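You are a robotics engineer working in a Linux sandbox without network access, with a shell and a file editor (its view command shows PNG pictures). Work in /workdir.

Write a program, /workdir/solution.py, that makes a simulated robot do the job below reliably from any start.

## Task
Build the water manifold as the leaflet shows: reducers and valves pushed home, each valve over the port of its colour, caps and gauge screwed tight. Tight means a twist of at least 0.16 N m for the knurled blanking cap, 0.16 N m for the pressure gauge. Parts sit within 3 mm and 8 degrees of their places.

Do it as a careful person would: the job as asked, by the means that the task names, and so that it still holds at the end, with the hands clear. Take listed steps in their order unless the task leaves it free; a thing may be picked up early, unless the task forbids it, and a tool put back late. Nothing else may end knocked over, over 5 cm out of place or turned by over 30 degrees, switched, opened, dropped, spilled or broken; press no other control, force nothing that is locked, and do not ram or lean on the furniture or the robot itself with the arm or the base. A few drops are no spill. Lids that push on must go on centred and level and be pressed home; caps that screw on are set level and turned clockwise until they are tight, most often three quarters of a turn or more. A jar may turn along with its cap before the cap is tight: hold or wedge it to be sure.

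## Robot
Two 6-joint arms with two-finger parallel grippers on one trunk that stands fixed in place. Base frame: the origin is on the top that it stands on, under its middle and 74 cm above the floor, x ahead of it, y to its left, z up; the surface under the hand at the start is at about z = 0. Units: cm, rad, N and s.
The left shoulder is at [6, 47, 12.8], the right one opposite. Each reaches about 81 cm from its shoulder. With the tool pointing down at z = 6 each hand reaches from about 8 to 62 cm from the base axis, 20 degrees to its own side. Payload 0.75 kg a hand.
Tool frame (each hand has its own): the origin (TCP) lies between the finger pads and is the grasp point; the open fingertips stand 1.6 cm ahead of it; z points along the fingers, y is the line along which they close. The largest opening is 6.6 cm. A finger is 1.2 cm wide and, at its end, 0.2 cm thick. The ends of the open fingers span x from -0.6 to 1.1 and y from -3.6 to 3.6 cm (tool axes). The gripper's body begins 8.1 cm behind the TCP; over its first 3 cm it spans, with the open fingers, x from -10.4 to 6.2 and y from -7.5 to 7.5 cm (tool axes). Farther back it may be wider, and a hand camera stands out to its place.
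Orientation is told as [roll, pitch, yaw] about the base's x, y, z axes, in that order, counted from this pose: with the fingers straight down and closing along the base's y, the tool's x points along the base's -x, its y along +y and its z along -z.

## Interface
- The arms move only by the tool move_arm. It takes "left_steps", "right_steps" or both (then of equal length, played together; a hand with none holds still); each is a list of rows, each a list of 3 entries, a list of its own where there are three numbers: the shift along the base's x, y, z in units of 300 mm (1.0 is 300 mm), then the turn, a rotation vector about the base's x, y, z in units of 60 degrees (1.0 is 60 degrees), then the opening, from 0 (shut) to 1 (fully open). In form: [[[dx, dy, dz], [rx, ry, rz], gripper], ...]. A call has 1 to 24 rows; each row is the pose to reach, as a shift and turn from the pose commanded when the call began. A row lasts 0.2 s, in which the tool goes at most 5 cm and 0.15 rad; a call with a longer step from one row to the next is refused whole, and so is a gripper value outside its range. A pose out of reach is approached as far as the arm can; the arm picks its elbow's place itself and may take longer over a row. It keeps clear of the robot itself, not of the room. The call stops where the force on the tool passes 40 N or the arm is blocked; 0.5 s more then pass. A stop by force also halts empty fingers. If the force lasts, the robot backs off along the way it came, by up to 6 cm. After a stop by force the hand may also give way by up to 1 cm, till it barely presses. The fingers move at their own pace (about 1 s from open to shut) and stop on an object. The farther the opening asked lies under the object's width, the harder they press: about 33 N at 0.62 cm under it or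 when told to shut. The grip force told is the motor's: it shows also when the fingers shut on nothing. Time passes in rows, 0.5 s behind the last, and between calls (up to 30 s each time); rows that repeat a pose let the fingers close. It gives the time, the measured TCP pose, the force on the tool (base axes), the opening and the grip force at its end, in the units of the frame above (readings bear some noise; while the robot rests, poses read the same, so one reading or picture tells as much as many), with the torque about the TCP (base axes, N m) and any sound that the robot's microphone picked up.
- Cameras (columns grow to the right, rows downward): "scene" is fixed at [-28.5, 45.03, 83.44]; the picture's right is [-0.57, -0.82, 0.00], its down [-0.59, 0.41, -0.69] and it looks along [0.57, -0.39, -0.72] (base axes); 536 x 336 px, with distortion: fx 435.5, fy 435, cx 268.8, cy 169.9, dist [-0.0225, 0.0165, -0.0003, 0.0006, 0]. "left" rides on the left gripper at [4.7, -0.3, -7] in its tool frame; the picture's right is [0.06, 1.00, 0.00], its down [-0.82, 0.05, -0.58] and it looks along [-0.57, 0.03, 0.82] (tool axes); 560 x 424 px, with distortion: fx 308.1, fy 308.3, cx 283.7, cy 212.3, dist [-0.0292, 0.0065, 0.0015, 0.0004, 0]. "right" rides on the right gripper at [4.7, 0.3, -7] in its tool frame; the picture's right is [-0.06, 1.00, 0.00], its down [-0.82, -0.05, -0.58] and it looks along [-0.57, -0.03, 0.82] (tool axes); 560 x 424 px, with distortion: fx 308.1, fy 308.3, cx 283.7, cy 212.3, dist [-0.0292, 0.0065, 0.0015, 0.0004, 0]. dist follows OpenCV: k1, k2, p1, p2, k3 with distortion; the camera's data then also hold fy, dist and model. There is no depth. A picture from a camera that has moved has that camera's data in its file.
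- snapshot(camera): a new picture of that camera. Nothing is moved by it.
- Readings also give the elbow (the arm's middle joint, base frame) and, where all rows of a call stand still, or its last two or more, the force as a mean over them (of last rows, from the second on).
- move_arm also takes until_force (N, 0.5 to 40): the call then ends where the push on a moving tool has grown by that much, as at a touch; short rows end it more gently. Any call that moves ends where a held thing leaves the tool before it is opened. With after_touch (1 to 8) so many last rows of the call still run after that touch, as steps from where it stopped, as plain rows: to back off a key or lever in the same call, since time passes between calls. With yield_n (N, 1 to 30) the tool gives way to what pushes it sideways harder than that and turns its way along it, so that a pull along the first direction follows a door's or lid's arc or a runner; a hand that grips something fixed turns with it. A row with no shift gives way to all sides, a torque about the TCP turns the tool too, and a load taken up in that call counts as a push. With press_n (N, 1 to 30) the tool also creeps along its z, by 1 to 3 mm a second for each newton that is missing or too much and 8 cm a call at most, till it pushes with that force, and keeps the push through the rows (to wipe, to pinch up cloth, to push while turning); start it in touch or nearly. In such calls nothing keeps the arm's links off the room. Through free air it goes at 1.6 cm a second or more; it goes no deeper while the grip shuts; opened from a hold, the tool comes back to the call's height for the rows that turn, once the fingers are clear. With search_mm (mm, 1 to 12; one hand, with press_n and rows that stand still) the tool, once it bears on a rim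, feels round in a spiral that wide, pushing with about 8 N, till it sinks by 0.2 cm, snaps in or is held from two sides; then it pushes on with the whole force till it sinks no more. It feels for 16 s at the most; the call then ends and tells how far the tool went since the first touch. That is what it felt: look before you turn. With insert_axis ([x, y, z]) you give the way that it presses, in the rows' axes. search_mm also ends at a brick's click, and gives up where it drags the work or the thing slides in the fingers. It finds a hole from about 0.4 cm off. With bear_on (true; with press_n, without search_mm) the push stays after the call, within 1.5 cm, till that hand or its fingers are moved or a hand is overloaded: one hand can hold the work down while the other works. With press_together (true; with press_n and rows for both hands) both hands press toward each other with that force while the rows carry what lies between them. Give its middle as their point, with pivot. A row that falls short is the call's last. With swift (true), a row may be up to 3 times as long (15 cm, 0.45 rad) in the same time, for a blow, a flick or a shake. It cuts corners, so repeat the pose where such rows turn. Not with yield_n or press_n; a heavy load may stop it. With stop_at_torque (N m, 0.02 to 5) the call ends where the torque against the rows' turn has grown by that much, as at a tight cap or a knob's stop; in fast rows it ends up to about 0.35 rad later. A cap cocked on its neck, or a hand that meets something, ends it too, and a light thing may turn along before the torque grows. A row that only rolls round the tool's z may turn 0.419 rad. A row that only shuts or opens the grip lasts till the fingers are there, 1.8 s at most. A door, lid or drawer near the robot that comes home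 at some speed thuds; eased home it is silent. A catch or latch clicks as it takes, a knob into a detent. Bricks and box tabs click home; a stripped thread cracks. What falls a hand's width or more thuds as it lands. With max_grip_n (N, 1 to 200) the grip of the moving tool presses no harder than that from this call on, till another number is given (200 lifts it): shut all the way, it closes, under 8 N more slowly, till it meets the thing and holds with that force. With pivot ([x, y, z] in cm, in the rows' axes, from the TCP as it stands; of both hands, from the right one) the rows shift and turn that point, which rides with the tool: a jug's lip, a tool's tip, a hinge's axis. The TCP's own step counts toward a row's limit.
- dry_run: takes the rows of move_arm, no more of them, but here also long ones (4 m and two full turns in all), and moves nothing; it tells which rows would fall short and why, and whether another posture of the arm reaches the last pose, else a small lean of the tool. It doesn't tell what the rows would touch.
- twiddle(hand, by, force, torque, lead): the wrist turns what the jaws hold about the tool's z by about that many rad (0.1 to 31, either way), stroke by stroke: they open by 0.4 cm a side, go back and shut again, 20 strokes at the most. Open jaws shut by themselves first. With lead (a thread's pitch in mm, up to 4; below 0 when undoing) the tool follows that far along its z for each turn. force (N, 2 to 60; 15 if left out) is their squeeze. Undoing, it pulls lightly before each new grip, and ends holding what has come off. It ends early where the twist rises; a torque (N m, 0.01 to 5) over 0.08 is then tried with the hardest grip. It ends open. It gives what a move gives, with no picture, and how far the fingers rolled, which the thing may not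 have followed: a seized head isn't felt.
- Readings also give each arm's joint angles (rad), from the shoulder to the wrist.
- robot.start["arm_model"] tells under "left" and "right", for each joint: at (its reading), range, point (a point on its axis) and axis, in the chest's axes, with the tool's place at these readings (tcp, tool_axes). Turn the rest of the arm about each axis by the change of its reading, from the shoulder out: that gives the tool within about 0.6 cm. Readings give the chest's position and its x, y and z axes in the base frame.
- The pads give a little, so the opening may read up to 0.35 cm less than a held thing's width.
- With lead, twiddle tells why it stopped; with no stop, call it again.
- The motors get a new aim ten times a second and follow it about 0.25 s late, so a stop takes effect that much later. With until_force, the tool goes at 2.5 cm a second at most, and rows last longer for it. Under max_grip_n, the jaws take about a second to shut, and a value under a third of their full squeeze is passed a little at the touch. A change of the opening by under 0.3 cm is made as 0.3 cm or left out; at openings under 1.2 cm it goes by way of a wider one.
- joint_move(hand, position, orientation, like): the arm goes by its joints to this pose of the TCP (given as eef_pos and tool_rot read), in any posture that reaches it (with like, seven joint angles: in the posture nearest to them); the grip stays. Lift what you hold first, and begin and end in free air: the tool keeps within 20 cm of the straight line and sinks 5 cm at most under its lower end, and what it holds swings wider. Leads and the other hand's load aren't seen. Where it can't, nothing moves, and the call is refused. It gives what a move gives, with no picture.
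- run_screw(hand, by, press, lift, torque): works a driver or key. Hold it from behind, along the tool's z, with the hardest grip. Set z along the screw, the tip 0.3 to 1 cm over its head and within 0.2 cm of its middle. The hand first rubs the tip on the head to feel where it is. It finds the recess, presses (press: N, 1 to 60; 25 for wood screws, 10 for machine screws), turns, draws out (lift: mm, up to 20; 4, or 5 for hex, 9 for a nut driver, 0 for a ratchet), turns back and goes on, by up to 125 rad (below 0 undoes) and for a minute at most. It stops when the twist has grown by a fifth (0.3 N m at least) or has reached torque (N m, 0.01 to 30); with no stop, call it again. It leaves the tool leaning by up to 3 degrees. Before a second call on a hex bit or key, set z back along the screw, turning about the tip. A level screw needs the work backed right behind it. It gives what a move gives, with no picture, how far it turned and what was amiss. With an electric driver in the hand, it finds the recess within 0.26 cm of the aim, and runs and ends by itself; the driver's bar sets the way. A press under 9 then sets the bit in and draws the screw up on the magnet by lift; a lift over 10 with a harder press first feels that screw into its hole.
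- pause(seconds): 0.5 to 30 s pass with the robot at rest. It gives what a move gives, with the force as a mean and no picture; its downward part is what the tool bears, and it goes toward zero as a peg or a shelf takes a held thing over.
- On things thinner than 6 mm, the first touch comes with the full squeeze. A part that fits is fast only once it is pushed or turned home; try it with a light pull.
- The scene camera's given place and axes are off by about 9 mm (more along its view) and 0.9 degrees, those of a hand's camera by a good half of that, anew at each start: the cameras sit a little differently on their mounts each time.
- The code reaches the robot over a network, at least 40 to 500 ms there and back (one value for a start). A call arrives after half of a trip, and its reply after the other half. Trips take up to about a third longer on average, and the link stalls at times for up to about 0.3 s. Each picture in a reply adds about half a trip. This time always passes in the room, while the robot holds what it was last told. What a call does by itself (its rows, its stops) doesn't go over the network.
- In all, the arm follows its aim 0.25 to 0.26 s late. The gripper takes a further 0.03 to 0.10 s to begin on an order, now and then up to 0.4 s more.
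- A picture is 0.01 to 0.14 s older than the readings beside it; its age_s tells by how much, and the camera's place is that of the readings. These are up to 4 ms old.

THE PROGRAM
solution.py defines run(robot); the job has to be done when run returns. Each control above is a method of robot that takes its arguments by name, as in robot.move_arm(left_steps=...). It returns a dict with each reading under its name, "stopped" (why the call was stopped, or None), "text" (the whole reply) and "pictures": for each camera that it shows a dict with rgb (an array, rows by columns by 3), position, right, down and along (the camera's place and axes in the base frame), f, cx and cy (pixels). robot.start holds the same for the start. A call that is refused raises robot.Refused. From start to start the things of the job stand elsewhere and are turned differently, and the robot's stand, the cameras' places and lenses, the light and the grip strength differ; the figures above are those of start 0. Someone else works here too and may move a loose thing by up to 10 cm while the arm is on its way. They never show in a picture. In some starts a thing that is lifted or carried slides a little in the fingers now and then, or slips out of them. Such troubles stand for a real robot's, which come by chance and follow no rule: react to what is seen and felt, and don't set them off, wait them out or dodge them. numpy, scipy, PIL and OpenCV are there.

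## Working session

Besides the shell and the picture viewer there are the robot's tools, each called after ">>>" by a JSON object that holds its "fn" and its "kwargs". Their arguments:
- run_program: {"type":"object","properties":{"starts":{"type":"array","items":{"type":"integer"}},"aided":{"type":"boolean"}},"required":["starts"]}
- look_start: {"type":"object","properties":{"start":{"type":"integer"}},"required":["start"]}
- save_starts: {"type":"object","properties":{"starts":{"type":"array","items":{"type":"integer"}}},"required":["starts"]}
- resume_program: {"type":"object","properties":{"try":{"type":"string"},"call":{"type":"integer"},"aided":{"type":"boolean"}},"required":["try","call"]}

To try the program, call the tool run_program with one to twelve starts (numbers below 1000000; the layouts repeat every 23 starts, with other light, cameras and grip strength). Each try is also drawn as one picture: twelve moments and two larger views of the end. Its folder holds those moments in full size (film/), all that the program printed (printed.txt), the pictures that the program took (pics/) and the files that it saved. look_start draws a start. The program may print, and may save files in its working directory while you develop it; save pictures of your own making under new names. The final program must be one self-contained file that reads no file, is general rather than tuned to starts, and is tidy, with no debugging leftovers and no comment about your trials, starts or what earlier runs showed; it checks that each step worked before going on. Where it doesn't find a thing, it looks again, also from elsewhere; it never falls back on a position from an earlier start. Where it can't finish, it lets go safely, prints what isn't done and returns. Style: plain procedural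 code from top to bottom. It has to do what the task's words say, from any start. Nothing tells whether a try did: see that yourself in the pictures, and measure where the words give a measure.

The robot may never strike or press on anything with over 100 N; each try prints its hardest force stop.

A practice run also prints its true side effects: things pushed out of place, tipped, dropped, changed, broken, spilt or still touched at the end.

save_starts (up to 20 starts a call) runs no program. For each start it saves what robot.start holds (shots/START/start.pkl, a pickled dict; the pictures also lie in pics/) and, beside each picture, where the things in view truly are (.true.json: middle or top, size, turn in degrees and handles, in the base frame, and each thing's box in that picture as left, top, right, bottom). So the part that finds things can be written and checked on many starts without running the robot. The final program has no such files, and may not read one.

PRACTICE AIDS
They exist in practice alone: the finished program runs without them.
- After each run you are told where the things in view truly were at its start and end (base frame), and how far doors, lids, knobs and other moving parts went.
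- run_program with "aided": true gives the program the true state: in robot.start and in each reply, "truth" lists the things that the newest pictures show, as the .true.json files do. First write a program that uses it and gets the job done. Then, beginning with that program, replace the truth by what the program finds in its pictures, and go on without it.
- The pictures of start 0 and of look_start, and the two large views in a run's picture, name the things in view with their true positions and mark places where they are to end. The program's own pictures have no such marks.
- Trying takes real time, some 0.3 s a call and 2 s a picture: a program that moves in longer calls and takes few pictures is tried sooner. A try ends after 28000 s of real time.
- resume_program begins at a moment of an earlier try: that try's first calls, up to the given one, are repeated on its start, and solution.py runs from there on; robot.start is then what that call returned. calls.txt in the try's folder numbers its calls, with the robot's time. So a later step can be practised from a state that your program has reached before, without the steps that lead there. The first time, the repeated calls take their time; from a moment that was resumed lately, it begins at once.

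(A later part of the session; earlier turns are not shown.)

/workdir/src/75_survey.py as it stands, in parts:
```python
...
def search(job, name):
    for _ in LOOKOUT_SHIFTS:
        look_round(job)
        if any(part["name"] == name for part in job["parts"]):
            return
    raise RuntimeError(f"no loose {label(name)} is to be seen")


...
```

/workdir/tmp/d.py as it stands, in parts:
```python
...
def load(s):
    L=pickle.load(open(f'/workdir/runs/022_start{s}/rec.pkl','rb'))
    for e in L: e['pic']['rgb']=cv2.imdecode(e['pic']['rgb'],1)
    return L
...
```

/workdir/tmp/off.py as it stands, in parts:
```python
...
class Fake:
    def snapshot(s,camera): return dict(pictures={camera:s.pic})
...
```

>>> {"fn": "run_program", "kwargs": {"starts": [112,113,114,115,116,117,118,119,120,121,122,130]}}

```text
start 112: the program ran to its end; ended at 2145 s after 1153 calls; force stops 1, the hardest at 52 N; side effects: none; picture: runs/049_start112/film.png
truly, at the start (base frame, cm): copper reducer middle [35.1, 8.2, 1.1], turned -105.0 degrees; blue valve middle [44.0, -8.9, 1.2], turned 94.0 degrees; knurled blanking cap middle [38.1, 26.1, 0.8], turned -92.0 degrees; copper reducer middle [23.5, 36.5, 1.1], turned -122.0 degrees; green valve middle [19.1, -9.8, 1.2], turned -131.0 degrees; knurled blanking cap middle [10.4, 4.9, 0.8], turned -30.0 degrees; copper reducer middle [11.2, 31.0, 1.1], turned -58.0 degrees; yellow valve middle [19.2, -28.7, 1.2], turned -81.0 degrees; copper reducer middle [49.9, 32.2, 1.1], turned -180.0 degrees; red valve middle [48.6, -33.0, 1.2], turned 118.0 degrees; knurled blanking cap middle [31.8, -38.0, 0.8], turned -159.0 degrees; pressure gauge middle [38.3, -17.4, 1.6], turned -34.0 degrees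; sink trap carton middle [68.0, -46.0, 5.0], turned -97.0 degrees
truly, at the end (base frame, cm): blue valve middle [27.3, 13.0, 13.2], turned -91.0 degrees; knurled blanking cap middle [28.0, 6.0, 15.6], turned 112.0 degrees; copper reducer middle [28.0, 13.0, 8.7], turned 32.0 degrees; green valve middle [27.3, 6.0, 13.2], turned -90.0 degrees; yellow valve middle [27.4, -1.0, 13.3], turned -92.0 degrees; knurled blanking cap middle [28.0, 13.0, 15.6], turned 69.0 degrees; copper reducer middle [28.0, 6.0, 8.7], turned 34.0 degrees; knurled blanking cap middle [28.1, -1.0, 15.6], turned 86.0 degrees; pressure gauge middle [28.0, -15.0, 6.6], turned 173.0 degrees
mishap: the right arm was stopped: stopped in row 3 (right hand): the force on the tool passed its limit at 52 N (the readings are from after the stop); the commanded pose is now the measured one
the manifold is built

start 113: the program ran to its end; ended at 2141 s after 1205 calls; force stops 0; side effects: none; picture: runs/049_start113/film.png
truly, at the start (base frame, cm): copper reducer middle [51.9, 14.4, 1.1], turned -37.0 degrees; blue valve middle [39.6, 5.0, 1.2], turned -115.0 degrees; knurled blanking cap middle [38.8, 17.4, 0.8], turned 27.0 degrees; copper reducer middle [49.8, 24.8, 1.1], turned 49.0 degrees; knurled blanking cap middle [41.1, 34.0, 0.8], turned -38.0 degrees; copper reducer middle [29.1, 26.8, 1.1], turned 132.0 degrees; yellow valve middle [41.6, -27.8, 1.2], turned -104.0 degrees; knurled blanking cap middle [15.9, -32.8, 0.8], turned -36.0 degrees; copper reducer middle [40.3, 39.3, 1.1], turned 168.0 degrees; red valve middle [49.2, -29.9, 1.2], turned -9.0 degrees; knurled blanking cap middle [18.5, -17.6, 0.8], turned -75.0 degrees; pressure gauge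 middle [8.8, -16.4, 1.6], turned -80.0 degrees; sink trap carton middle [68.0, -46.0, 5.0], turned -97.0 degrees; leaflet middle [64.2, -12.0, 13.3], turned -90.0 degrees
truly, at the end (base frame, cm): copper reducer middle [28.0, -8.0, 8.7], turned -87.0 degrees; blue valve middle [27.3, 13.0, 13.2], turned -91.0 degrees; knurled blanking cap middle [27.9, 5.9, 15.6], turned -133.0 degrees; copper reducer middle [28.0, -1.0, 8.7], turned -79.0 degrees; green valve middle [27.3, 6.0, 13.2], turned -90.0 degrees; knurled blanking cap middle [28.0, 13.0, 15.6], turned 47.0 degrees; copper reducer middle [28.0, 13.0, 8.7], turned -80.0 degrees; yellow valve middle [27.4, -1.0, 13.3], turned -92.0 degrees; knurled blanking cap middle [28.1, -1.0, 15.6], turned 143.0 degrees; red valve middle [27.4, -8.0, 13.2], turned -92.0 degrees; knurled blanking cap middle [28.1, -8.1, 15.6], turned 145.0 degrees; pressure gauge middle [28.0, -15.0, 6.6], turned 91.0 degrees
mishap: the right arm was stopped: stopped in row 5 (right hand): the held thing left the tool; the commanded pose is now the measured one
the manifold is built

start 114: the program ran to its end; ended at 2367 s after 1223 calls; force stops 0; side effects: none; picture: runs/049_start114/film.png
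truly, at the start (base frame, cm): copper reducer middle [34.6, 31.1, 1.1], turned -98.0 degrees; blue valve middle [15.6, -7.9, 1.3], turned -17.0 degrees; knurled blanking cap middle [12.6, 0.0, 0.8], turned 64.0 degrees; copper reducer middle [19.4, 33.2, 1.1], turned -45.0 degrees; green valve middle [8.9, -30.1, 1.2], turned -120.0 degrees; knurled blanking cap middle [5.7, 12.5, 0.8], turned 58.0 degrees; copper reducer middle [13.1, 7.9, 1.1], turned -92.0 degrees; yellow valve middle [32.9, -48.2, 1.2], turned -23.0 degrees; knurled blanking cap middle [43.2, -5.0, 0.8], turned -175.0 degrees; copper reducer middle [32.6, 2.8, 1.1], turned 102.0 degrees; red valve middle [7.2, -12.6, 1.2], turned 144.0 degrees; knurled blanking cap middle [23.4, -37.1, 0.8], turned 30.0 degrees; pressure gauge middle [38.5, 12.7, 1.6], turned 11.0 degrees; sink trap carton middle [63.0, -51.0, 5.0], turned -97.0 degrees
truly, at the end (base frame, cm): copper reducer middle [23.0, 1.0, 8.7], turned -91.0 degrees; blue valve middle [22.3, 8.0, 13.2], turned -91.0 degrees; knurled blanking cap middle [23.0, 1.0, 15.6], turned -71.0 degrees; copper reducer middle [23.0, -13.0, 8.7], turned -98.0 degrees; green valve middle [22.3, 1.0, 13.2], turned -93.0 degrees; knurled blanking cap middle [23.0, 8.0, 15.6], turned -148.0 degrees; copper reducer middle [23.0, -6.0, 8.7], turned -100.0 degrees; yellow valve middle [22.3, -6.0, 13.2], turned -92.0 degrees; knurled blanking cap middle [23.0, -13.0, 15.6], turned 109.0 degrees; copper reducer middle [23.0, 8.0, 8.7], turned -92.0 degrees; red valve middle [22.3, -13.0, 13.2], turned -90.0 degrees; knurled blanking cap middle [23.0, -6.1, 15.6], turned -104.0 degrees; pressure gauge middle [23.0, -20.0, 6.6], turned 146.0 degrees
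mishap: the gauge couldn't be picked up
the manifold is built

start 115: the program ran to its end; ended at 2188 s after 1116 calls; force stops 0; side effects: none; picture: runs/049_start115/film.png
truly, at the start (base frame, cm): copper reducer middle [10.8, 10.4, 1.1], turned 46.0 degrees; blue valve middle [39.3, 0.8, 1.2], turned 13.0 degrees; knurled blanking cap middle [21.3, -1.5, 0.8], turned 160.0 degrees; copper reducer middle [32.3, 27.4, 1.1], turned -153.0 degrees; green valve middle [2.4, -22.9, 1.2], turned 8.0 degrees; knurled blanking cap middle [21.5, 30.0, 0.8], turned -108.0 degrees; copper reducer middle [49.5, 10.2, 1.1], turned -122.0 degrees; yellow valve middle [48.8, -2.5, 1.2], turned -7.0 degrees; knurled blanking cap middle [41.7, -6.2, 0.8], turned -88.0 degrees; copper reducer middle [44.0, 27.2, 1.1], turned 107.0 degrees; red valve middle [39.0, -46.9, 1.2], turned -20.0 degrees; knurled blanking cap middle [48.2, -13.7, 0.8], turned 163.0 degrees; pressure gauge middle [14.3, -10.6, 1.6], turned -129.0 degrees; sink trap carton middle [68.0, -46.0, 5.0], turned -97.0 degrees; leaflet middle [65.9, 6.6, 13.3], turned -89.0 degrees
truly, at the end (base frame, cm): copper reducer middle [28.0, 13.0, 8.7], turned -99.0 degrees; blue valve middle [27.3, 13.0, 13.2], turned -91.0 degrees; knurled blanking cap middle [28.0, 6.0, 15.6], turned -32.0 degrees; copper reducer middle [28.0, 6.0, 8.7], turned -80.0 degrees; green valve middle [27.3, 6.0, 13.2], turned -94.0 degrees; knurled blanking cap middle [28.0, 13.0, 15.6], turned 6.0 degrees; copper reducer middle [28.0, -8.0, 8.7], turned -82.0 degrees; yellow valve middle [27.3, -0.9, 13.2], turned -95.0 degrees; knurled blanking cap middle [28.0, -8.0, 15.6], turned 147.0 degrees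; copper reducer middle [28.0, -1.0, 8.7], turned -88.0 degrees; red valve middle [27.3, -8.0, 13.2], turned -90.0 degrees; knurled blanking cap middle [28.0, -1.0, 15.6], turned -10.0 degrees; pressure gauge middle [28.0, -15.0, 6.6], turned 72.0 degrees
the manifold is built

start 116: the program ran to its end; ended at 2410 s after 1379 calls; force stops 0; side effects: none; picture: runs/049_start116/film.png
truly, at the start (base frame, cm): copper reducer middle [34.7, 35.2, 1.1], turned 30.0 degrees; blue valve middle [42.4, -7.9, 1.2], turned 63.0 degrees; knurled blanking cap middle [32.0, 43.4, 0.8], turned -110.0 degrees; copper reducer middle [4.2, 20.3, 1.1], turned -97.0 degrees; green valve middle [44.0, -23.6, 1.2], turned 11.0 degrees; knurled blanking cap middle [32.7, 27.9, 0.8], turned -126.0 degrees; copper reducer middle [45.0, 15.0, 1.1], turned -148.0 degrees; yellow valve middle [20.4, -5.5, 1.3], turned -34.0 degrees; knurled blanking cap middle [41.5, 4.1, 0.8], turned 34.0 degrees; copper reducer middle [7.4, 31.3, 1.1], turned -163.0 degrees; red valve middle [42.2, -35.7, 1.2], turned -32.0 degrees; knurled blanking cap middle [18.8, -46.5, 0.8], turned 109.0 degrees; pressure gauge middle [35.1, 18.5, 1.6], turned 22.0 degrees; sink trap carton middle [68.0, -46.0, 5.0], turned -97.0 degrees
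truly, at the end (base frame, cm): copper reducer middle [28.0, 6.0, 8.7], turned -82.0 degrees; blue valve middle [27.3, 13.0, 13.2], turned -90.0 degrees; knurled blanking cap middle [28.0, 6.0, 15.6], turned 62.0 degrees; copper reducer middle [28.0, -1.0, 8.7], turned -80.0 degrees; green valve middle [27.3, 6.0, 13.2], turned -91.0 degrees; knurled blanking cap middle [28.0, 12.9, 15.6], turned -86.0 degrees; copper reducer middle [28.0, 13.0, 8.7], turned -80.0 degrees; yellow valve middle [27.3, -1.0, 13.2], turned -91.0 degrees; knurled blanking cap middle [28.0, -8.0, 15.6], turned -116.0 degrees; copper reducer middle [28.0, -8.0, 8.7], turned 9.0 degrees; red valve middle [27.3, -8.0, 13.2], turned -93.0 degrees; knurled blanking cap middle [28.0, -1.0, 15.6], turned 0.0 degrees; pressure gauge middle [28.0, -15.0, 6.6], turned -168.0 degrees
the manifold is built

start 117: the program ran to its end; ended at 2085 s after 1158 calls; force stops 0; side effects: none; picture: runs/049_start117/film.png
truly, at the start (base frame, cm): copper reducer middle [10.6, 14.4, 1.1], turned -109.0 degrees; blue valve middle [37.5, 1.8, 1.2], turned -166.0 degrees; knurled blanking cap middle [27.0, 38.8, 0.8], turned -135.0 degrees; copper reducer middle [20.5, 30.1, 1.1], turned 107.0 degrees; green valve middle [36.3, -27.9, 1.2], turned -149.0 degrees; knurled blanking cap middle [38.3, 19.5, 0.8], turned -105.0 degrees; copper reducer middle [38.7, 27.4, 1.1], turned 124.0 degrees; yellow valve middle [15.3, 3.0, 1.2], turned -126.0 degrees; knurled blanking cap middle [30.7, -42.1, 0.8], turned 65.0 degrees; copper reducer middle [45.8, 36.1, 1.1], turned -169.0 degrees; red valve middle [46.4, -15.9, 1.2], turned -77.0 degrees; knurled blanking cap middle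 [25.4, -30.0, 0.8], turned 51.0 degrees; pressure gauge middle [8.1, -11.4, 1.6], turned 74.0 degrees; sink trap carton middle [68.0, -46.0, 5.0], turned -97.0 degrees
truly, at the end (base frame, cm): copper reducer middle [28.0, -8.0, 8.7], turned -57.0 degrees; blue valve middle [27.3, 13.0, 13.2], turned -90.0 degrees; knurled blanking cap middle [27.9, 12.9, 15.6], turned -71.0 degrees; copper reducer middle [28.0, 6.0, 8.7], turned -103.0 degrees; green valve middle [27.3, 6.0, 13.2], turned -90.0 degrees; knurled blanking cap middle [28.0, 6.0, 15.6], turned 97.0 degrees; copper reducer middle [28.0, -1.0, 8.7], turned -52.0 degrees; yellow valve middle [27.3, -0.9, 13.2], turned -93.0 degrees; knurled blanking cap middle [28.0, -8.0, 15.6], turned -16.0 degrees; copper reducer middle [28.0, 13.0, 8.7], turned -81.0 degrees; red valve middle [27.3, -8.0, 13.2], turned -92.0 degrees; knurled blanking cap middle [28.0, -0.9, 15.6], turned -106.0 degrees; pressure gauge middle [28.0, -15.0, 6.6], turned -121.0 degrees
mishap: the left arm was stopped: stopped in row 7 (left hand): the held thing left the tool; the commanded pose is now the measured one
the manifold is built

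start 118: the program ran to its end; ended at 2145 s after 1145 calls; force stops 0; side effects: none; picture: runs/049_start118/film.png
truly, at the start (base frame, cm): copper reducer middle [16.2, -7.2, 1.1], turned -150.0 degrees; blue valve middle [48.4, -2.3, 1.2], turned 117.0 degrees; knurled blanking cap middle [44.1, 4.8, 0.8], turned -142.0 degrees; copper reducer middle [31.3, 23.0, 1.1], turned -25.0 degrees; green valve middle [20.7, 3.1, 1.3], turned -11.0 degrees; knurled blanking cap middle [32.5, 32.5, 0.8], turned 168.0 degrees; copper reducer middle [39.3, -4.6, 1.1], turned 134.0 degrees; yellow valve middle [48.3, -39.6, 1.2], turned 51.0 degrees; knurled blanking cap middle [21.5, -31.6, 0.8], turned -22.0 degrees; copper reducer middle [34.6, 13.4, 1.1], turned 99.0 degrees; red valve middle [6.1, -27.3, 1.2], turned 98.0 degrees; knurled blanking cap middle [30.6, -34.0, 0.8], turned 140.0 degrees; pressure gauge middle [58.4, -28.7, 1.6], turned -62.0 degrees; leaflet middle [65.7, 0.0, 13.3], turned -93.0 degrees
truly, at the end (base frame, cm): copper reducer middle [28.0, 13.0, 8.7], turned -105.0 degrees; blue valve middle [27.3, 13.0, 13.2], turned -89.0 degrees; knurled blanking cap middle [27.9, 6.0, 15.6], turned 31.0 degrees; copper reducer middle [28.0, -1.0, 8.7], turned -98.0 degrees; green valve middle [27.3, 6.0, 13.2], turned -91.0 degrees; knurled blanking cap middle [28.0, 12.9, 15.6], turned -87.0 degrees; copper reducer middle [28.0, 6.0, 8.7], turned -101.0 degrees; yellow valve middle [27.3, -1.0, 13.2], turned -91.0 degrees; knurled blanking cap middle [28.1, -8.0, 15.6], turned -131.0 degrees; copper reducer middle [28.0, -8.0, 8.7], turned -121.0 degrees; red valve middle [27.4, -8.0, 13.2], turned -91.0 degrees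; knurled blanking cap middle [28.0, -1.0, 15.6], turned 9.0 degrees; pressure gauge middle [28.0, -15.0, 6.6], turned -112.0 degrees
the manifold is built

start 119: the program ran to its end; ended at 2251 s after 1230 calls; force stops 0; side effects: none; picture: runs/049_start119/film.png
truly, at the start (base frame, cm): copper reducer middle [44.9, 37.9, 1.1], turned -170.0 degrees; blue valve middle [36.1, 8.7, 1.2], turned -17.0 degrees; knurled blanking cap middle [28.6, 39.7, 0.8], turned -178.0 degrees; copper reducer middle [19.6, 30.6, 1.1], turned 74.0 degrees; green valve middle [44.3, 4.3, 1.2], turned -119.0 degrees; knurled blanking cap middle [42.2, 22.5, 0.8], turned 159.0 degrees; copper reducer middle [48.0, 49.7, 1.1], turned 89.0 degrees; yellow valve middle [36.7, -22.1, 1.2], turned 17.0 degrees; knurled blanking cap middle [30.9, -34.9, 0.8], turned -97.0 degrees; copper reducer middle [9.9, 27.6, 1.1], turned 177.0 degrees; red valve middle [16.1, 4.8, 1.2], turned -10.0 degrees; knurled blanking cap middle [40.3, -12.5, 0.8], turned 137.0 degrees; pressure gauge middle [20.0, -12.0, 1.6], turned -11.0 degrees; sink trap carton middle [68.0, -36.0, 5.0], turned -97.0 degrees
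truly, at the end (base frame, cm): copper reducer middle [28.0, 9.0, 8.7], turned -104.0 degrees; blue valve middle [27.4, 23.0, 13.2], turned -91.0 degrees; knurled blanking cap middle [28.0, 16.0, 15.6], turned 3.0 degrees; copper reducer middle [28.0, 23.0, 8.7], turned -81.0 degrees; green valve middle [27.3, 16.0, 13.2], turned -89.0 degrees; knurled blanking cap middle [28.1, 23.1, 15.6], turned -116.0 degrees; copper reducer middle [28.0, 2.0, 8.7], turned -102.0 degrees; yellow valve middle [27.3, 9.0, 13.2], turned -91.0 degrees; knurled blanking cap middle [28.0, 9.0, 15.6], turned 103.0 degrees; copper reducer middle [28.0, 16.0, 8.7], turned -37.0 degrees; red valve middle [27.3, 2.0, 13.2], turned -90.0 degrees; knurled blanking cap middle [27.9, 2.0, 15.6], turned -50.0 degrees; pressure gauge middle [28.0, -5.0, 6.6], turned 173.0 degrees
the manifold is built

start 120: the program ran to its end; ended at 2247 s after 1116 calls; force stops 0; side effects: none; picture: runs/049_start120/film.png
truly, at the start (base frame, cm): copper reducer middle [34.1, 43.2, 1.1], turned -24.0 degrees; blue valve middle [46.7, -9.4, 1.2], turned -71.0 degrees; knurled blanking cap middle [35.0, 35.3, 0.8], turned -81.0 degrees; copper reducer middle [5.3, 20.8, 1.1], turned 38.0 degrees; green valve middle [17.5, -28.5, 1.2], turned -24.0 degrees; knurled blanking cap middle [38.7, 26.2, 0.8], turned 135.0 degrees; copper reducer middle [55.9, 37.9, 1.1], turned 120.0 degrees; yellow valve middle [33.0, -20.0, 1.2], turned -104.0 degrees; knurled blanking cap middle [40.2, -30.0, 0.8], turned 74.0 degrees; copper reducer middle [47.4, 3.8, 1.1], turned -145.0 degrees; red valve middle [12.7, 1.3, 1.2], turned -96.0 degrees; knurled blanking cap middle [38.1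, 11.8, 0.8], turned 1.0 degrees; pressure gauge middle [11.0, -12.8, 1.6], turned 151.0 degrees; sink trap carton middle [68.0, -36.0, 5.0], turned -97.0 degrees
truly, at the end (base frame, cm): copper reducer middle [28.0, 16.0, 8.7], turned -80.0 degrees; blue valve middle [27.3, 23.0, 13.2], turned -91.0 degrees; knurled blanking cap middle [28.1, 9.0, 15.6], turned 109.0 degrees; green valve middle [27.3, 16.0, 13.2], turned -91.0 degrees; knurled blanking cap middle [28.0, 16.0, 15.6], turned -29.0 degrees; copper reducer middle [28.0, 9.0, 8.7], turned -79.0 degrees; yellow valve middle [27.4, 9.0, 13.2], turned -91.0 degrees; knurled blanking cap middle [27.9, 1.9, 15.6], turned -112.0 degrees; copper reducer middle [28.0, 2.0, 8.7], turned -99.0 degrees; red valve middle [27.3, 2.0, 13.2], turned -90.0 degrees; knurled blanking cap middle [28.0, 23.0, 15.6], turned 97.0 degrees; pressure gauge middle [28.0, -5.0, 6.6], turned -43.0 degrees
the manifold is built

start 121: the program ran to its end; ended at 2531 s after 1136 calls; force stops 0; side effects: none; picture: runs/049_start121/film.png
truly, at the start (base frame, cm): copper reducer middle [27.6, 27.8, 1.1], turned -102.0 degrees; blue valve middle [38.4, -13.0, 1.2], turned -26.0 degrees; knurled blanking cap middle [23.0, 35.1, 0.8], turned 102.0 degrees; copper reducer middle [18.6, 14.9, 1.1], turned 126.0 degrees; green valve middle [43.7, 2.9, 1.2], turned 40.0 degrees; knurled blanking cap middle [43.6, 23.5, 0.8], turned -36.0 degrees; copper reducer middle [17.4, 8.4, 1.1], turned -167.0 degrees; yellow valve middle [35.6, -27.5, 1.2], turned -137.0 degrees; copper reducer middle [45.8, 18.8, 1.1], turned 0.0 degrees; red valve middle [12.9, -30.1, 1.2], turned -69.0 degrees; knurled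 blanking cap middle [57.5, -30.9, 0.8], turned 62.0 degrees; pressure gauge middle [39.2, 12.4, 1.6], turned 52.0 degrees; sink trap carton middle [68.0, -46.0, 5.0], turned -97.0 degrees; leaflet middle [61.2, 12.7, 13.3], turned -90.0 degrees
truly, at the end (base frame, cm): copper reducer middle [28.0, 6.0, 8.7], turned -90.0 degrees; blue valve middle [27.3, 13.0, 13.2], turned -90.0 degrees; knurled blanking cap middle [28.0, 13.0, 15.6], turned -162.0 degrees; copper reducer middle [28.0, -8.0, 8.7], turned -78.0 degrees; green valve middle [27.3, 6.0, 13.2], turned -89.0 degrees; knurled blanking cap middle [28.0, 6.0, 15.6], turned 168.0 degrees; copper reducer middle [28.0, 13.0, 8.7], turned -80.0 degrees; yellow valve middle [27.3, -0.9, 13.2], turned -95.0 degrees; knurled blanking cap middle [28.0, -8.0, 15.6], turned 32.0 degrees; copper reducer middle [28.0, -1.0, 8.7], turned -79.0 degrees; red valve middle [27.3, -8.0, 13.2], turned -89.0 degrees; knurled blanking cap middle [28.0, -0.9, 15.6], turned -79.0 degrees; pressure gauge middle [28.0, -15.0, 6.6], turned -91.0 degrees
the manifold is built

start 122: the program ran to its end; ended at 2386 s after 1159 calls; force stops 0; side effects: none; picture: runs/049_start122/film.png
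truly, at the start (base frame, cm): copper reducer middle [31.6, 42.8, 1.1], turned -99.0 degrees; blue valve middle [47.9, -14.7, 1.2], turned 63.0 degrees; knurled blanking cap middle [12.4, 23.9, 0.8], turned -72.0 degrees; copper reducer middle [46.3, 23.6, 1.1], turned 80.0 degrees; green valve middle [17.1, -21.4, 1.2], turned 147.0 degrees; knurled blanking cap middle [33.0, 26.5, 0.8], turned 141.0 degrees; copper reducer middle [12.1, -0.7, 1.1], turned 82.0 degrees; yellow valve middle [42.5, -37.7, 1.2], turned -58.0 degrees; knurled blanking cap middle [30.7, -27.7, 0.8], turned 164.0 degrees; copper reducer middle [10.0, 9.6, 1.1], turned -108.0 degrees; red valve middle [7.5, -23.2, 1.2], turned -67.0 degrees; knurled blanking cap middle [23.5, -30.0, 0.8], turned 7.0 degrees; pressure gauge middle [42.6, 2.5, 1.6], turned 5.0 degrees; leaflet middle [63.4, 6.9, 13.3], turned -87.0 degrees
truly, at the end (base frame, cm): copper reducer middle [28.0, 6.0, 8.7], turned -99.0 degrees; blue valve middle [27.3, 13.0, 13.2], turned -90.0 degrees; knurled blanking cap middle [28.0, 6.0, 15.6], turned 162.0 degrees; copper reducer middle [28.0, -8.0, 8.7], turned -80.0 degrees; green valve middle [27.3, 6.0, 13.2], turned -90.0 degrees; knurled blanking cap middle [28.0, 13.0, 15.6], turned -99.0 degrees; copper reducer middle [28.0, 13.0, 8.7], turned -101.0 degrees; yellow valve middle [27.3, -1.0, 13.2], turned -89.0 degrees; knurled blanking cap middle [28.0, -8.0, 15.6], turned 51.0 degrees; copper reducer middle [28.0, -1.0, 8.7], turned -87.0 degrees; red valve middle [27.3, -8.0, 13.2], turned -93.0 degrees; knurled blanking cap middle [28.0, -1.0, 15.6], turned -139.0 degrees; pressure gauge middle [28.0, -15.0, 6.6], turned -95.0 degrees
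mishap: the right arm was stopped: stopped in row 5 (right hand): the held thing left the tool; the commanded pose is now the measured one
the manifold is built

start 130: the program ran to its end; ended at 2211 s after 1040 calls; force stops 0; side effects: none; picture: runs/049_start130/film.png
truly, at the start (base frame, cm): copper reducer middle [9.0, 24.9, 1.1], turned 15.0 degrees; blue valve middle [14.9, -17.6, 1.2], turned -73.0 degrees; knurled blanking cap middle [29.5, 26.3, 0.8], turned 121.0 degrees; copper reducer middle [12.9, 33.8, 1.1], turned 14.0 degrees; green valve middle [5.8, -24.3, 1.2], turned -32.0 degrees; knurled blanking cap middle [22.2, 37.0, 0.8], turned 34.0 degrees; copper reducer middle [27.6, 3.1, 1.1], turned 126.0 degrees; yellow valve middle [36.4, 7.7, 1.2], turned 42.0 degrees; knurled blanking cap middle [38.2, -1.2, 0.8], turned -12.0 degrees; copper reducer middle [6.4, 12.8, 1.1], turned -132.0 degrees; red valve middle [26.0, -15.6, 1.2], turned -179.0 degrees; knurled blanking cap middle [28.8, -4.7, 0.8], turned -141.0 degrees; pressure gauge middle [36.1, 25.8, 1.6], turned 97.0 degrees; sink trap carton middle [58.0, -36.0, 5.0], turned -97.0 degrees
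truly, at the end (base frame, cm): copper reducer middle [18.0, 2.0, 8.7], turned -73.0 degrees; blue valve middle [17.3, 23.0, 13.2], turned -89.0 degrees; knurled blanking cap middle [17.9, 16.0, 15.6], turned -44.0 degrees; copper reducer middle [18.0, 9.0, 8.7], turned -130.0 degrees; green valve middle [17.3, 16.0, 13.2], turned -89.0 degrees; knurled blanking cap middle [18.0, 2.0, 15.6], turned -118.0 degrees; copper reducer middle [18.0, 23.0, 8.7], turned -83.0 degrees; yellow valve middle [17.3, 9.0, 13.2], turned -90.0 degrees; knurled blanking cap middle [18.0, 9.0, 15.6], turned 150.0 degrees; copper reducer middle [18.0, 16.0, 8.7], turned -80.0 degrees; red valve middle [17.3, 2.0, 13.2], turned -91.0 degrees; knurled blanking cap middle [18.0, 23.0, 15.6], turned -61.0 degrees; pressure gauge middle [18.0, -5.0, 6.6], turned -16.0 degrees; sink trap carton middle [58.0, -36.0, 5.0], turned -97.0 degrees
the manifold is built
```

View /workdir/runs/049_start112/film.png

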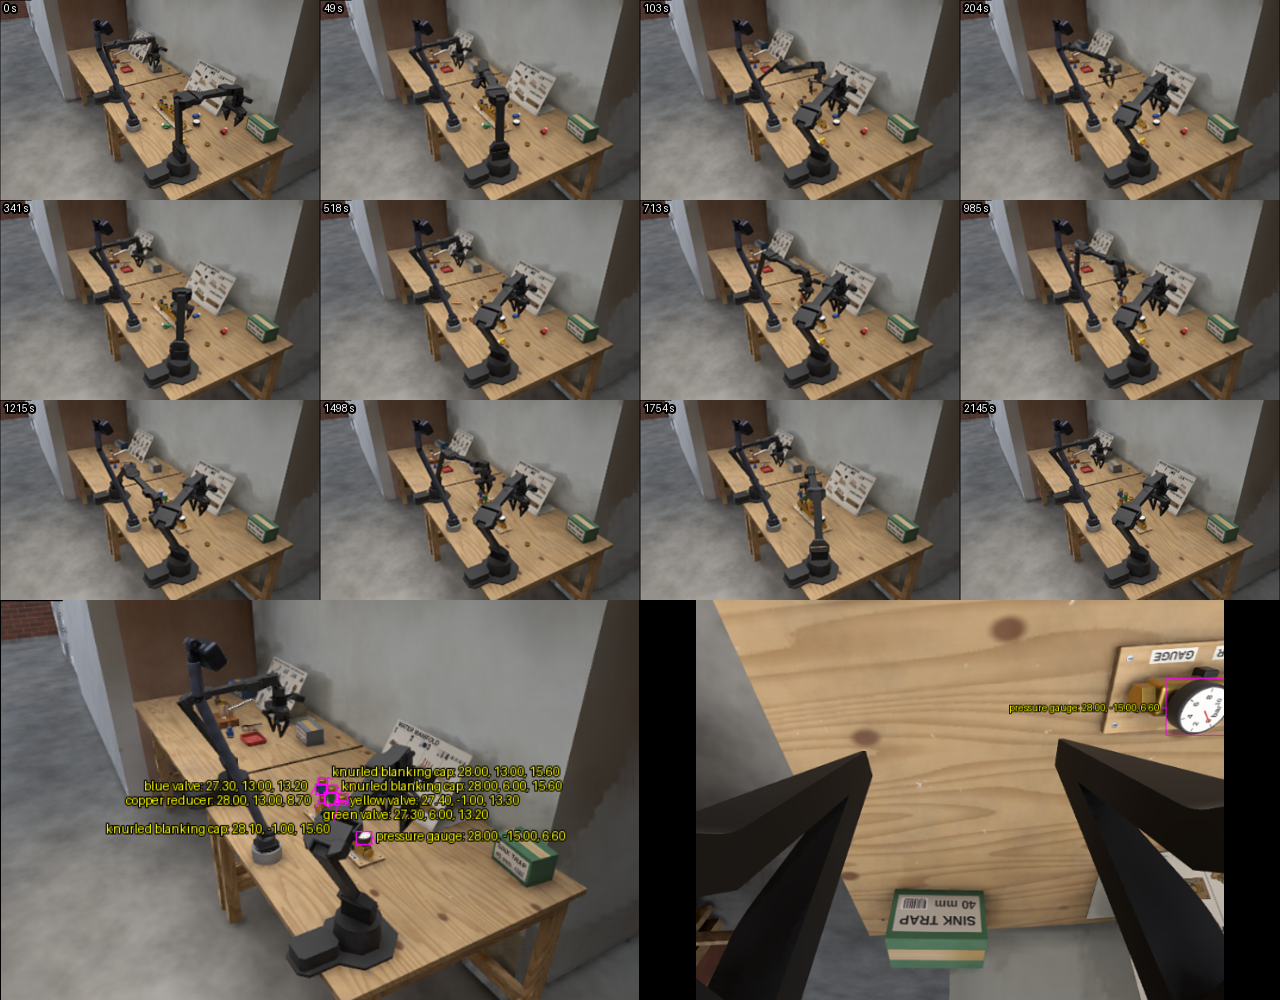

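```bash
cd /workdir; ls runs/049_start112 runs/049_start112/film; ls runs/049_start112/pics | wc -l; ls runs/049_start112/pics | tail -12; grep -n -i "stop\|refus" runs/049_start112/calls.txt | head; head -5 runs/049_start112/calls.txt
```

```text
runs/049_start112:
calls.txt
film
film.png
pics
printed.txt
solution.py

runs/049_start112/film:
00_0s.png
01_49s.png
02_103s.png
03_204s.png
04_341s.png
05_518s.png
06_713s.png
07_985s.png
08_1215s.png
09_1498s.png
10_1754s.png
11_2145s.png
314
925_left.json
925_left.png
937_left.json
937_left.png
941_right.json
941_right.png
945_right.json
945_right.png
950_right.json
950_right.png
952_right.json
952_right.png
1 1.6 s move_arm
2 3.8 s move_arm
3 4.6 s move_arm
4 6.3 s move_arm
5 6.3 s snapshot
```

```bash
cd /workdir && ls runs/049_start112/pics/*.png | sed 's/.*\///' | sort -n | tr '\n' ' '; echo; ls runs/049_start112/pics | grep -v "png\|_left.json\|_right.json" | head; cat tmp/sheet.py; python - <<'EOF'
import json,glob,re
fs=sorted(glob.glob('runs/049_start112/pics/*.json'),key=lambda f:int(re.search(r'/(\d+)_',f).group(1)))
print(json.load(open(fs[-1])))
for f in fs:
    j=json.load(open(f)); print(f.split('/')[-1][:-5],[round(x) for x in j['position']],end='; ')
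EOF
```

```text
000_left.png 000_right.png 000_scene.png 006_left.png 008_left.png 011_left.png 013_left.png 016_left.png 018_left.png 021_left.png 027_right.png 030_right.png 032_right.png 035_right.png 037_right.png 040_right.png 042_right.png 051_left.png 054_left.png 056_left.png 060_left.png 063_left.png 065_left.png 072_right.png 075_right.png 077_right.png 079_right.png 083_right.png 086_right.png 091_left.png 094_left.png 101_left.png 104_left.png 114_left.png 117_left.png 124_left.png 128_left.png 139_right.png 142_right.png 149_right.png 151_right.png 265_right.png 269_left.png 272_left.png 278_left.png 280_left.png 291_right.png 295_right.png 304_right.png 308_right.png 311_left.png 313_left.png 320_left.png 334_left.png 337_left.png 342_left.png 351_left.png 353_left.png 364_right.png 368_right.png 376_right.png 379_right.png 383_left.png 385_left.png 395_left.png 414_left.png 417_left.png 420_left.png 426_left.png 428_left.png 433_right.png 435_right.png 443_right.png 456_right.png 460_left.png 463_left.png 468_left.png 470_left.png 474_right.png 476_right.png 488_right.png 500_right.png 519_right.png 523_right.png 528_right.png 540_right.png 543_right.png 546_left.png 548_left.png 559_left.png 573_left.png 577_right.png 580_right.png 586_right.png 588_right.png 591_left.png 593_left.png 603_left.png 616_left.png 620_right.png 623_right.png 628_right.png 631_right.png 634_left.png 636_left.png 644_left.png 663_left.png 669_right.png 672_right.png 678_right.png 680_right.png 690_left.png 693_left.png 701_left.png 703_left.png 707_right.png 709_right.png 718_right.png 729_right.png 734_left.png 737_left.png 742_left.png 744_left.png 821_left.png 834_left.png 837_left.png 840_left.png 847_left.png 849_left.png 925_left.png 937_left.png 941_right.png 945_right.png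 950_right.png 952_right.png 1043_right.png 1061_right.png 1064_right.png 1068_right.png 1076_right.png 1078_right.png 1129_left.png 1131_left.png 1133_left.png 1135_left.png 1137_left.png 1139_left.png 1141_left.png 1146_right.png 1148_right.png 1150_right.png 1152_right.png 1154_right.png 1156_right.png 1158_right.png 1203_right.png 1216_right.png 
000_scene.json
import sys,cv2,numpy as np
def sheet(files,out,cols=3,scale=1.0,labels=None):
    ims=[]
    for i,f in enumerate(files):
        im=cv2.imread(f) if isinstance(f,str) else f
        if scale!=1: im=cv2.resize(im,None,fx=scale,fy=scale,interpolation=cv2.INTER_CUBIC if scale>1 else cv2.INTER_AREA)
        im=im.copy()
        l=labels[i] if labels else (f if isinstance(f,str) else str(i))
        cv2.putText(im,str(l)[-40:],(4,14),0,0.45,(0,0,0),3);cv2.putText(im,str(l)[-40:],(4,14),0,0.45,(255,255,255),1)
        ims.append(im)
    h=max(i.shape[0] for i in ims);w=max(i.shape[1] for i in ims)
    rows=(len(ims)+cols-1)//cols
    S=np.zeros((rows*h,cols*w,3),np.uint8)
    for i,im in enumerate(ims):
        S[i//cols*h:i//cols*h+im.shape[0],i%cols*w:i%cols*w+im.shape[1]]=im
    cv2.imwrite(out,S)
if __name__=='__main__':
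    sheet(sys.argv[4:],sys.argv[1],int(sys.argv[2]),float(sys.argv[3]))
{'position': [21.82, -7.38, 28.09], 'right': [0.0668, 0.9977, -0.0052], 'down': [0.7985, -0.0503, 0.5999], 'along': [0.5983, -0.0442, -0.8], 'f': 308.1, 'cx': 283.7, 'cy': 212.3, 'fy': 308.3, 'dist': [-0.0292, 0.0065, 0.0015, 0.0004, 0], 'model': 'radial', 'age_s': 0.038}
149_right [34, -18, 17]; 636_left [22, 6, 33]; 591_left [21, 9, 35]; 690_left [10, -3, 18]; 351_left [47, 32, 17]; 385_left [22, 6, 33]; 295_right [13, -3, 12]; 468_left [37, 4, 18]; 083_right [26, -9, 27]; 060_left [27, 10, 31]; 470_left [32, 2, 31]; 616_left [21, 5, 28]; 737_left [24, 29, 12]; 086_right [26, 4, 21]; 124_left [11, 30, 18]; 114_left [11, 30, 19]; 1061_right [27, -2, 31]; 463_left [36, 4, 12]; 063_left [31, -7, 28]; 603_left [22, 8, 30]; 091_left [48, 4, 18]; 701_left [11, -4, 18]; 433_right [29, -13, 35]; 546_left [21, 9, 34]; 456_right [22, 0, 24]; 030_right [38, -31, 32]; 278_left [22, 34, 17]; 707_right [29, -14, 34]; 703_left [32, 1, 32]; 1148_right [35, -35, 37]; 628_right [15, -29, 17]; 000_left [28, 32, 34]; 101_left [48, 3, 19]; 016_left [26, 21, 38]; 669_right [53, -31, 19]; 280_left [16, -3, 18]; 941_right [27, -37, 18]; 952_right [22, -3, 30]; 476_right [31, -10, 33]; 849_left [22, 8, 30]; 151_right [23, -17, 23]; 1150_right [21, -13, 37]; 519_right [22, -7, 24]; 006_left [28, 44, 34]; 1154_right [23, -24, 42]; 051_left [29, -4, 24]; 021_left [22, 27, 36]; 075_right [43, -8, 16]; 1216_right [28, -8, 32]; 128_left [14, 28, 20]; 1158_right [19, -30, 41]; 368_right [14, -2, 12]; 000_scene [-51, -133, 101]; 269_left [22, 34, 18]; 265_right [22, -15, 20]; 065_left [14, 13, 24]; 548_left [22, 6, 32]; 320_left [22, 16, 26]; 1156_right [21, -12, 40]; 540_right [48, -8, 17]; 272_left [22, 34, 12]; 395_left [22, 9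, 26]; 834_left [28, 13, 32]; 364_right [16, -3, 18]; 426_left [12, 29, 17]; 623_right [15, -29, 12]; 428_left [31, 2, 31]; 663_left [22, -2, 28]; 417_left [12, 29, 19]; 013_left [18, 20, 29]; 528_right [48, -8, 12]; 709_right [30, -11, 32]; 342_left [46, 32, 12]; 693_left [11, -3, 12]; 488_right [22, -11, 26]; 1064_right [5, 3, 17]; 500_right [22, -10, 26]; 950_right [27, -36, 17]; 008_left [38, 31, 33]; 744_left [22, 15, 30]; 1139_left [21, 12, 41]; 821_left [27, 13, 32]; 559_left [22, 15, 30]; 1076_right [6, 5, 17]; 313_left [21, 6, 33]; 1203_right [28, -8, 32]; 035_right [18, -20, 28]; 573_left [21, 12, 28]; 311_left [21, 8, 36]; 011_left [24, 9, 33]; 117_left [10, 31, 13]; 672_right [52, -31, 12]; 734_left [24, 29, 18]; 1078_right [23, -10, 30]; 1146_right [25, -48, 38]; 523_right [49, -8, 19]; 1043_right [27, -2, 31]; 840_left [39, 30, 12]; 443_right [22, -4, 26]; 634_left [20, 9, 35]; 1133_left [21, 13, 37]; 414_left [22, 5, 25]; 040_right [24, -8, 36]; 077_right [31, -26, 20]; 1152_right [16, -24, 32]; 1131_left [35, 35, 37]; 139_right [34, -18, 19]; 018_left [24, 8, 36]; 680_right [11, -3, 19]; 072_right [20, -9, 25]; 1068_right [6, 4, 12]; 631_right [31, -3, 31]; 1137_left [23, 24, 42]; 334_left [22, 12, 25]; 142_right [34, -18, 12]; 718_right [22, -11, 30]; 577_right [16, -7, 18]; 435_right [31, -11, 33]; 054_left [41, 9, 22]; 1129_left [25, 48, 38]; 042_right [22, -26, 37]; 056_left [24, 8, 30]; 678_right [52, -31, 17]; 304_right [14, -2, 17]; 353_left [16, -4, 19]; 376_right [14, -2, 17]; 593_left [22, 6, 33]; 588_right [31, -3, 32]; 460_left [37, 4, 17]; 037_right [26, -20, 38]; 644_left [22, 2, 30]; 580_right [16, -7, 12]; 1141_left [19, 30, 41]; 032_right [24, -9, 33]; 104_left [28, 29, 20]; 945_right [27, -37, 12]; 1135_left [15, 24, 32]; 337_left [47, 32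, 18]; 474_right [30, -13, 35]; 586_right [16, -7, 17]; 937_left [27, 6, 32]; 027_right [28, -44, 34]; 379_right [32, -3, 31]; 742_left [24, 29, 18]; 543_right [31, -2, 31]; 837_left [39, 31, 19]; 308_right [32, -2, 31]; 079_right [24, 5, 28]; 383_left [21, 8, 35]; 420_left [12, 29, 12]; 925_left [27, 6, 32]; 620_right [15, -30, 18]; 094_left [48, 2, 13]; 291_right [15, -3, 18]; 000_right [35, -47, 27]; 847_left [39, 30, 17]; 729_right [22, -7, 28]; 
```

```bash
cd /workdir/runs/049_start112/pics && python /workdir/tmp/sheet.py /workdir/tmp/a.png 3 0.85 1076_right.png 1078_right.png 1137_left.png 1139_left.png 1150_right.png 1156_right.png 1203_right.png 1216_right.png 729_right.png; sed -n '1035,1100p' ../calls.txt | tr '\n' ';'
```

```text
1035 1933.5 s move_arm;1036 1942.8 s move_arm;1037 1948.2 s move_arm;1038 1949.2 s move_arm;1039 1950.5 s move_arm;1040 1951.5 s move_arm;1041 1952.2 s move_arm;1042 1953.2 s move_arm;1043 1956.6 s move_arm;1044 1957.6 s move_arm;1045 1958.7 s move_arm;1046 1959.8 s move_arm;1047 1960.8 s move_arm;1048 1970.3 s move_arm;1049 1971.1 s move_arm;1050 1971.9 s move_arm;1051 1972.7 s move_arm;1052 1973.5 s move_arm;1053 1974.3 s move_arm;1054 1979.7 s move_arm;1055 1980.7 s move_arm;1056 1982.2 s move_arm;1057 1982.9 s move_arm;1058 1986.3 s move_arm;1059 1987.4 s move_arm;1060 1988.4 s move_arm;1061 1990.4 s move_arm;1062 1995.9 s move_arm;1063 1999.0 s move_arm;1064 1999.8 s move_arm;1065 2001.4 s move_arm;1066 2001.5 s snapshot;1067 2004.2 s move_arm;1068 2004.3 s snapshot;1069 2007.0 s move_arm;1070 2007.1 s snapshot;1071 2010.2 s move_arm;1072 2010.3 s snapshot;1073 2013.0 s move_arm;1074 2013.1 s snapshot;1075 2016.8 s move_arm;1076 2016.9 s snapshot;1077 2019.0 s move_arm;1078 2019.2 s snapshot;1079 2024.7 s move_arm;1080 2026.5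 s move_arm;1081 2027.5 s move_arm;1082 2029.1 s move_arm;1083 2029.2 s snapshot;1084 2031.9 s move_arm;1085 2032.0 s snapshot;1086 2034.8 s move_arm;1087 2034.8 s snapshot;1088 2038.0 s move_arm;1089 2038.1 s snapshot;1090 2040.8 s move_arm;1091 2040.9 s snapshot;1092 2044.7 s move_arm;1093 2044.7 s snapshot;1094 2046.9 s move_arm;1095 2047.0 s snapshot;1096 2052.5 s move_arm;1097 2054.3 s move_arm;1098 2057.6 s move_arm;1099 2063.1 s move_arm;1100 2066.3 s move_arm;
```

View /workdir/tmp/a.png

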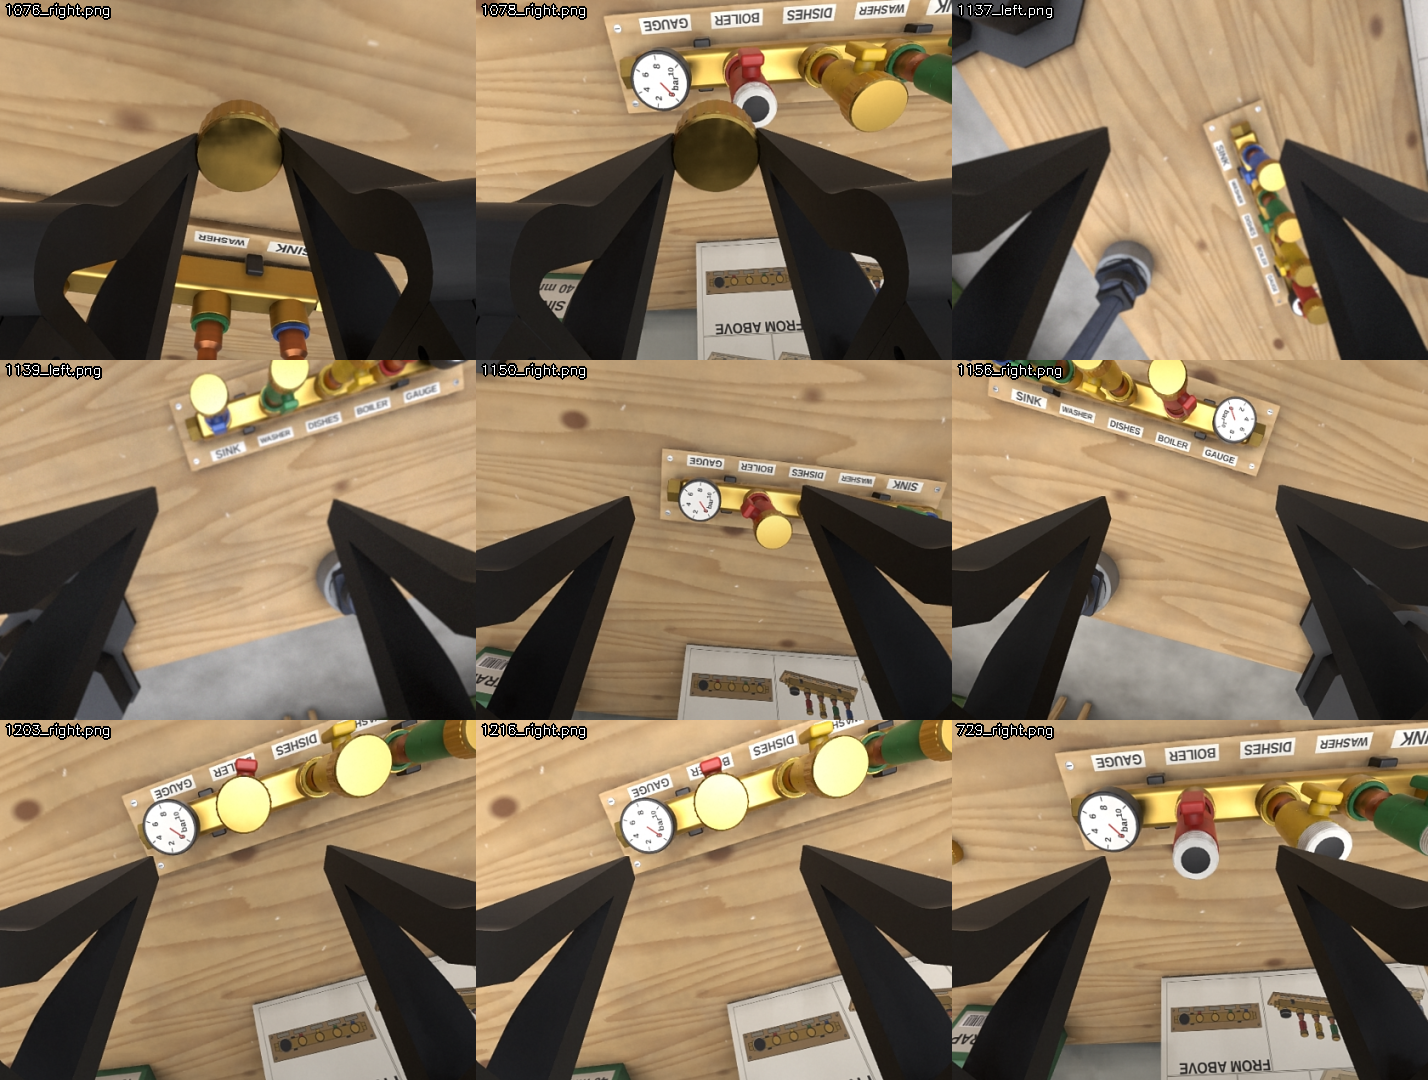

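```bash
cd /workdir && python - <<'EOF'
L=[l.split() for l in open('runs/049_start112/calls.txt')]
t=[float(l[1]) for l in L]
print(' '.join('%s:%.1f%s'%(L[i][0],t[i]-t[i-1],'S' if 'snap' in L[i][3] else '') for i in range(1008,len(L))))
EOF
cat > tmp/peek.py <<'EOF'
def run(robot):
    s=robot.start; print(s.get('text','')[:1500])
    for c in('right','left','scene'):
        r=robot.snapshot(camera=c)
        if c=='right': print([(t['name'],t['centre'],t['yaw'],t['tilt']) for t in r.get('truth',[])])
EOF
cp tmp/peek.py solution.py
```

```text
1009:1.0 1010:1.0 1011:1.2 1012:1.6 1013:2.0 1014:0.1S 1015:3.5 1016:0.1S 1017:7.4 1018:3.2 1019:1.4 1020:1.2 1021:0.8 1022:9.8 1023:5.4 1024:1.0 1025:1.0 1026:1.0 1027:0.8 1028:3.4 1029:1.0 1030:1.0 1031:1.0 1032:1.0 1033:1.0 1034:1.3 1035:1.0 1036:9.3 1037:5.4 1038:1.0 1039:1.3 1040:1.0 1041:0.7 1042:1.0 1043:3.4 1044:1.0 1045:1.1 1046:1.1 1047:1.0 1048:9.5 1049:0.8 1050:0.8 1051:0.8 1052:0.8 1053:0.8 1054:5.4 1055:1.0 1056:1.5 1057:0.7 1058:3.4 1059:1.1 1060:1.0 1061:2.0 1062:5.5 1063:3.1 1064:0.8 1065:1.6 1066:0.1S 1067:2.7 1068:0.1S 1069:2.7 1070:0.1S 1071:3.1 1072:0.1S 1073:2.7 1074:0.1S 1075:3.7 1076:0.1S 1077:2.1 1078:0.2S 1079:5.5 1080:1.8 1081:1.0 1082:1.6 1083:0.1S 1084:2.7 1085:0.1S 1086:2.8 1087:0.0S 1088:3.2 1089:0.1S 1090:2.7 1091:0.1S 1092:3.8 1093:0.0S 1094:2.2 1095:0.1S 1096:5.5 1097:1.8 1098:3.3 1099:5.5 1100:3.2 1101:1.7 1102:0.9 1103:1.2 1104:0.8 1105:4.8 1106:1.4 1107:0.8 1108:0.8 1109:0.7 1110:0.8 1111:0.8 1112:1.0 1113:1.0 1114:0.8 1115:1.0 1116:4.0 1117:1.0 1118:1.0 1119:1.5 1120:1.0 1121:1.0 1122:1.8 1123:1.0 1124:0.8 1125:2.8 1126:1.6 1127:1.0 1128:1.0 1129:1.2 1130:4.2 1131:1.0 1132:1.0 1133:1.4 1134:1.0 1135:1.0 1136:1.8 1137:1.0 1138:2.9 1139:0.0S 1140:1.4 1141:1.0 1142:3.1 1143:1.6 1144:0.9 1145:1.2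 1146:2.8 1147:1.0 1148:1.0 1149:1.8 1150:1.0 1151:3.9 1152:0.1S 1153:3.2
```

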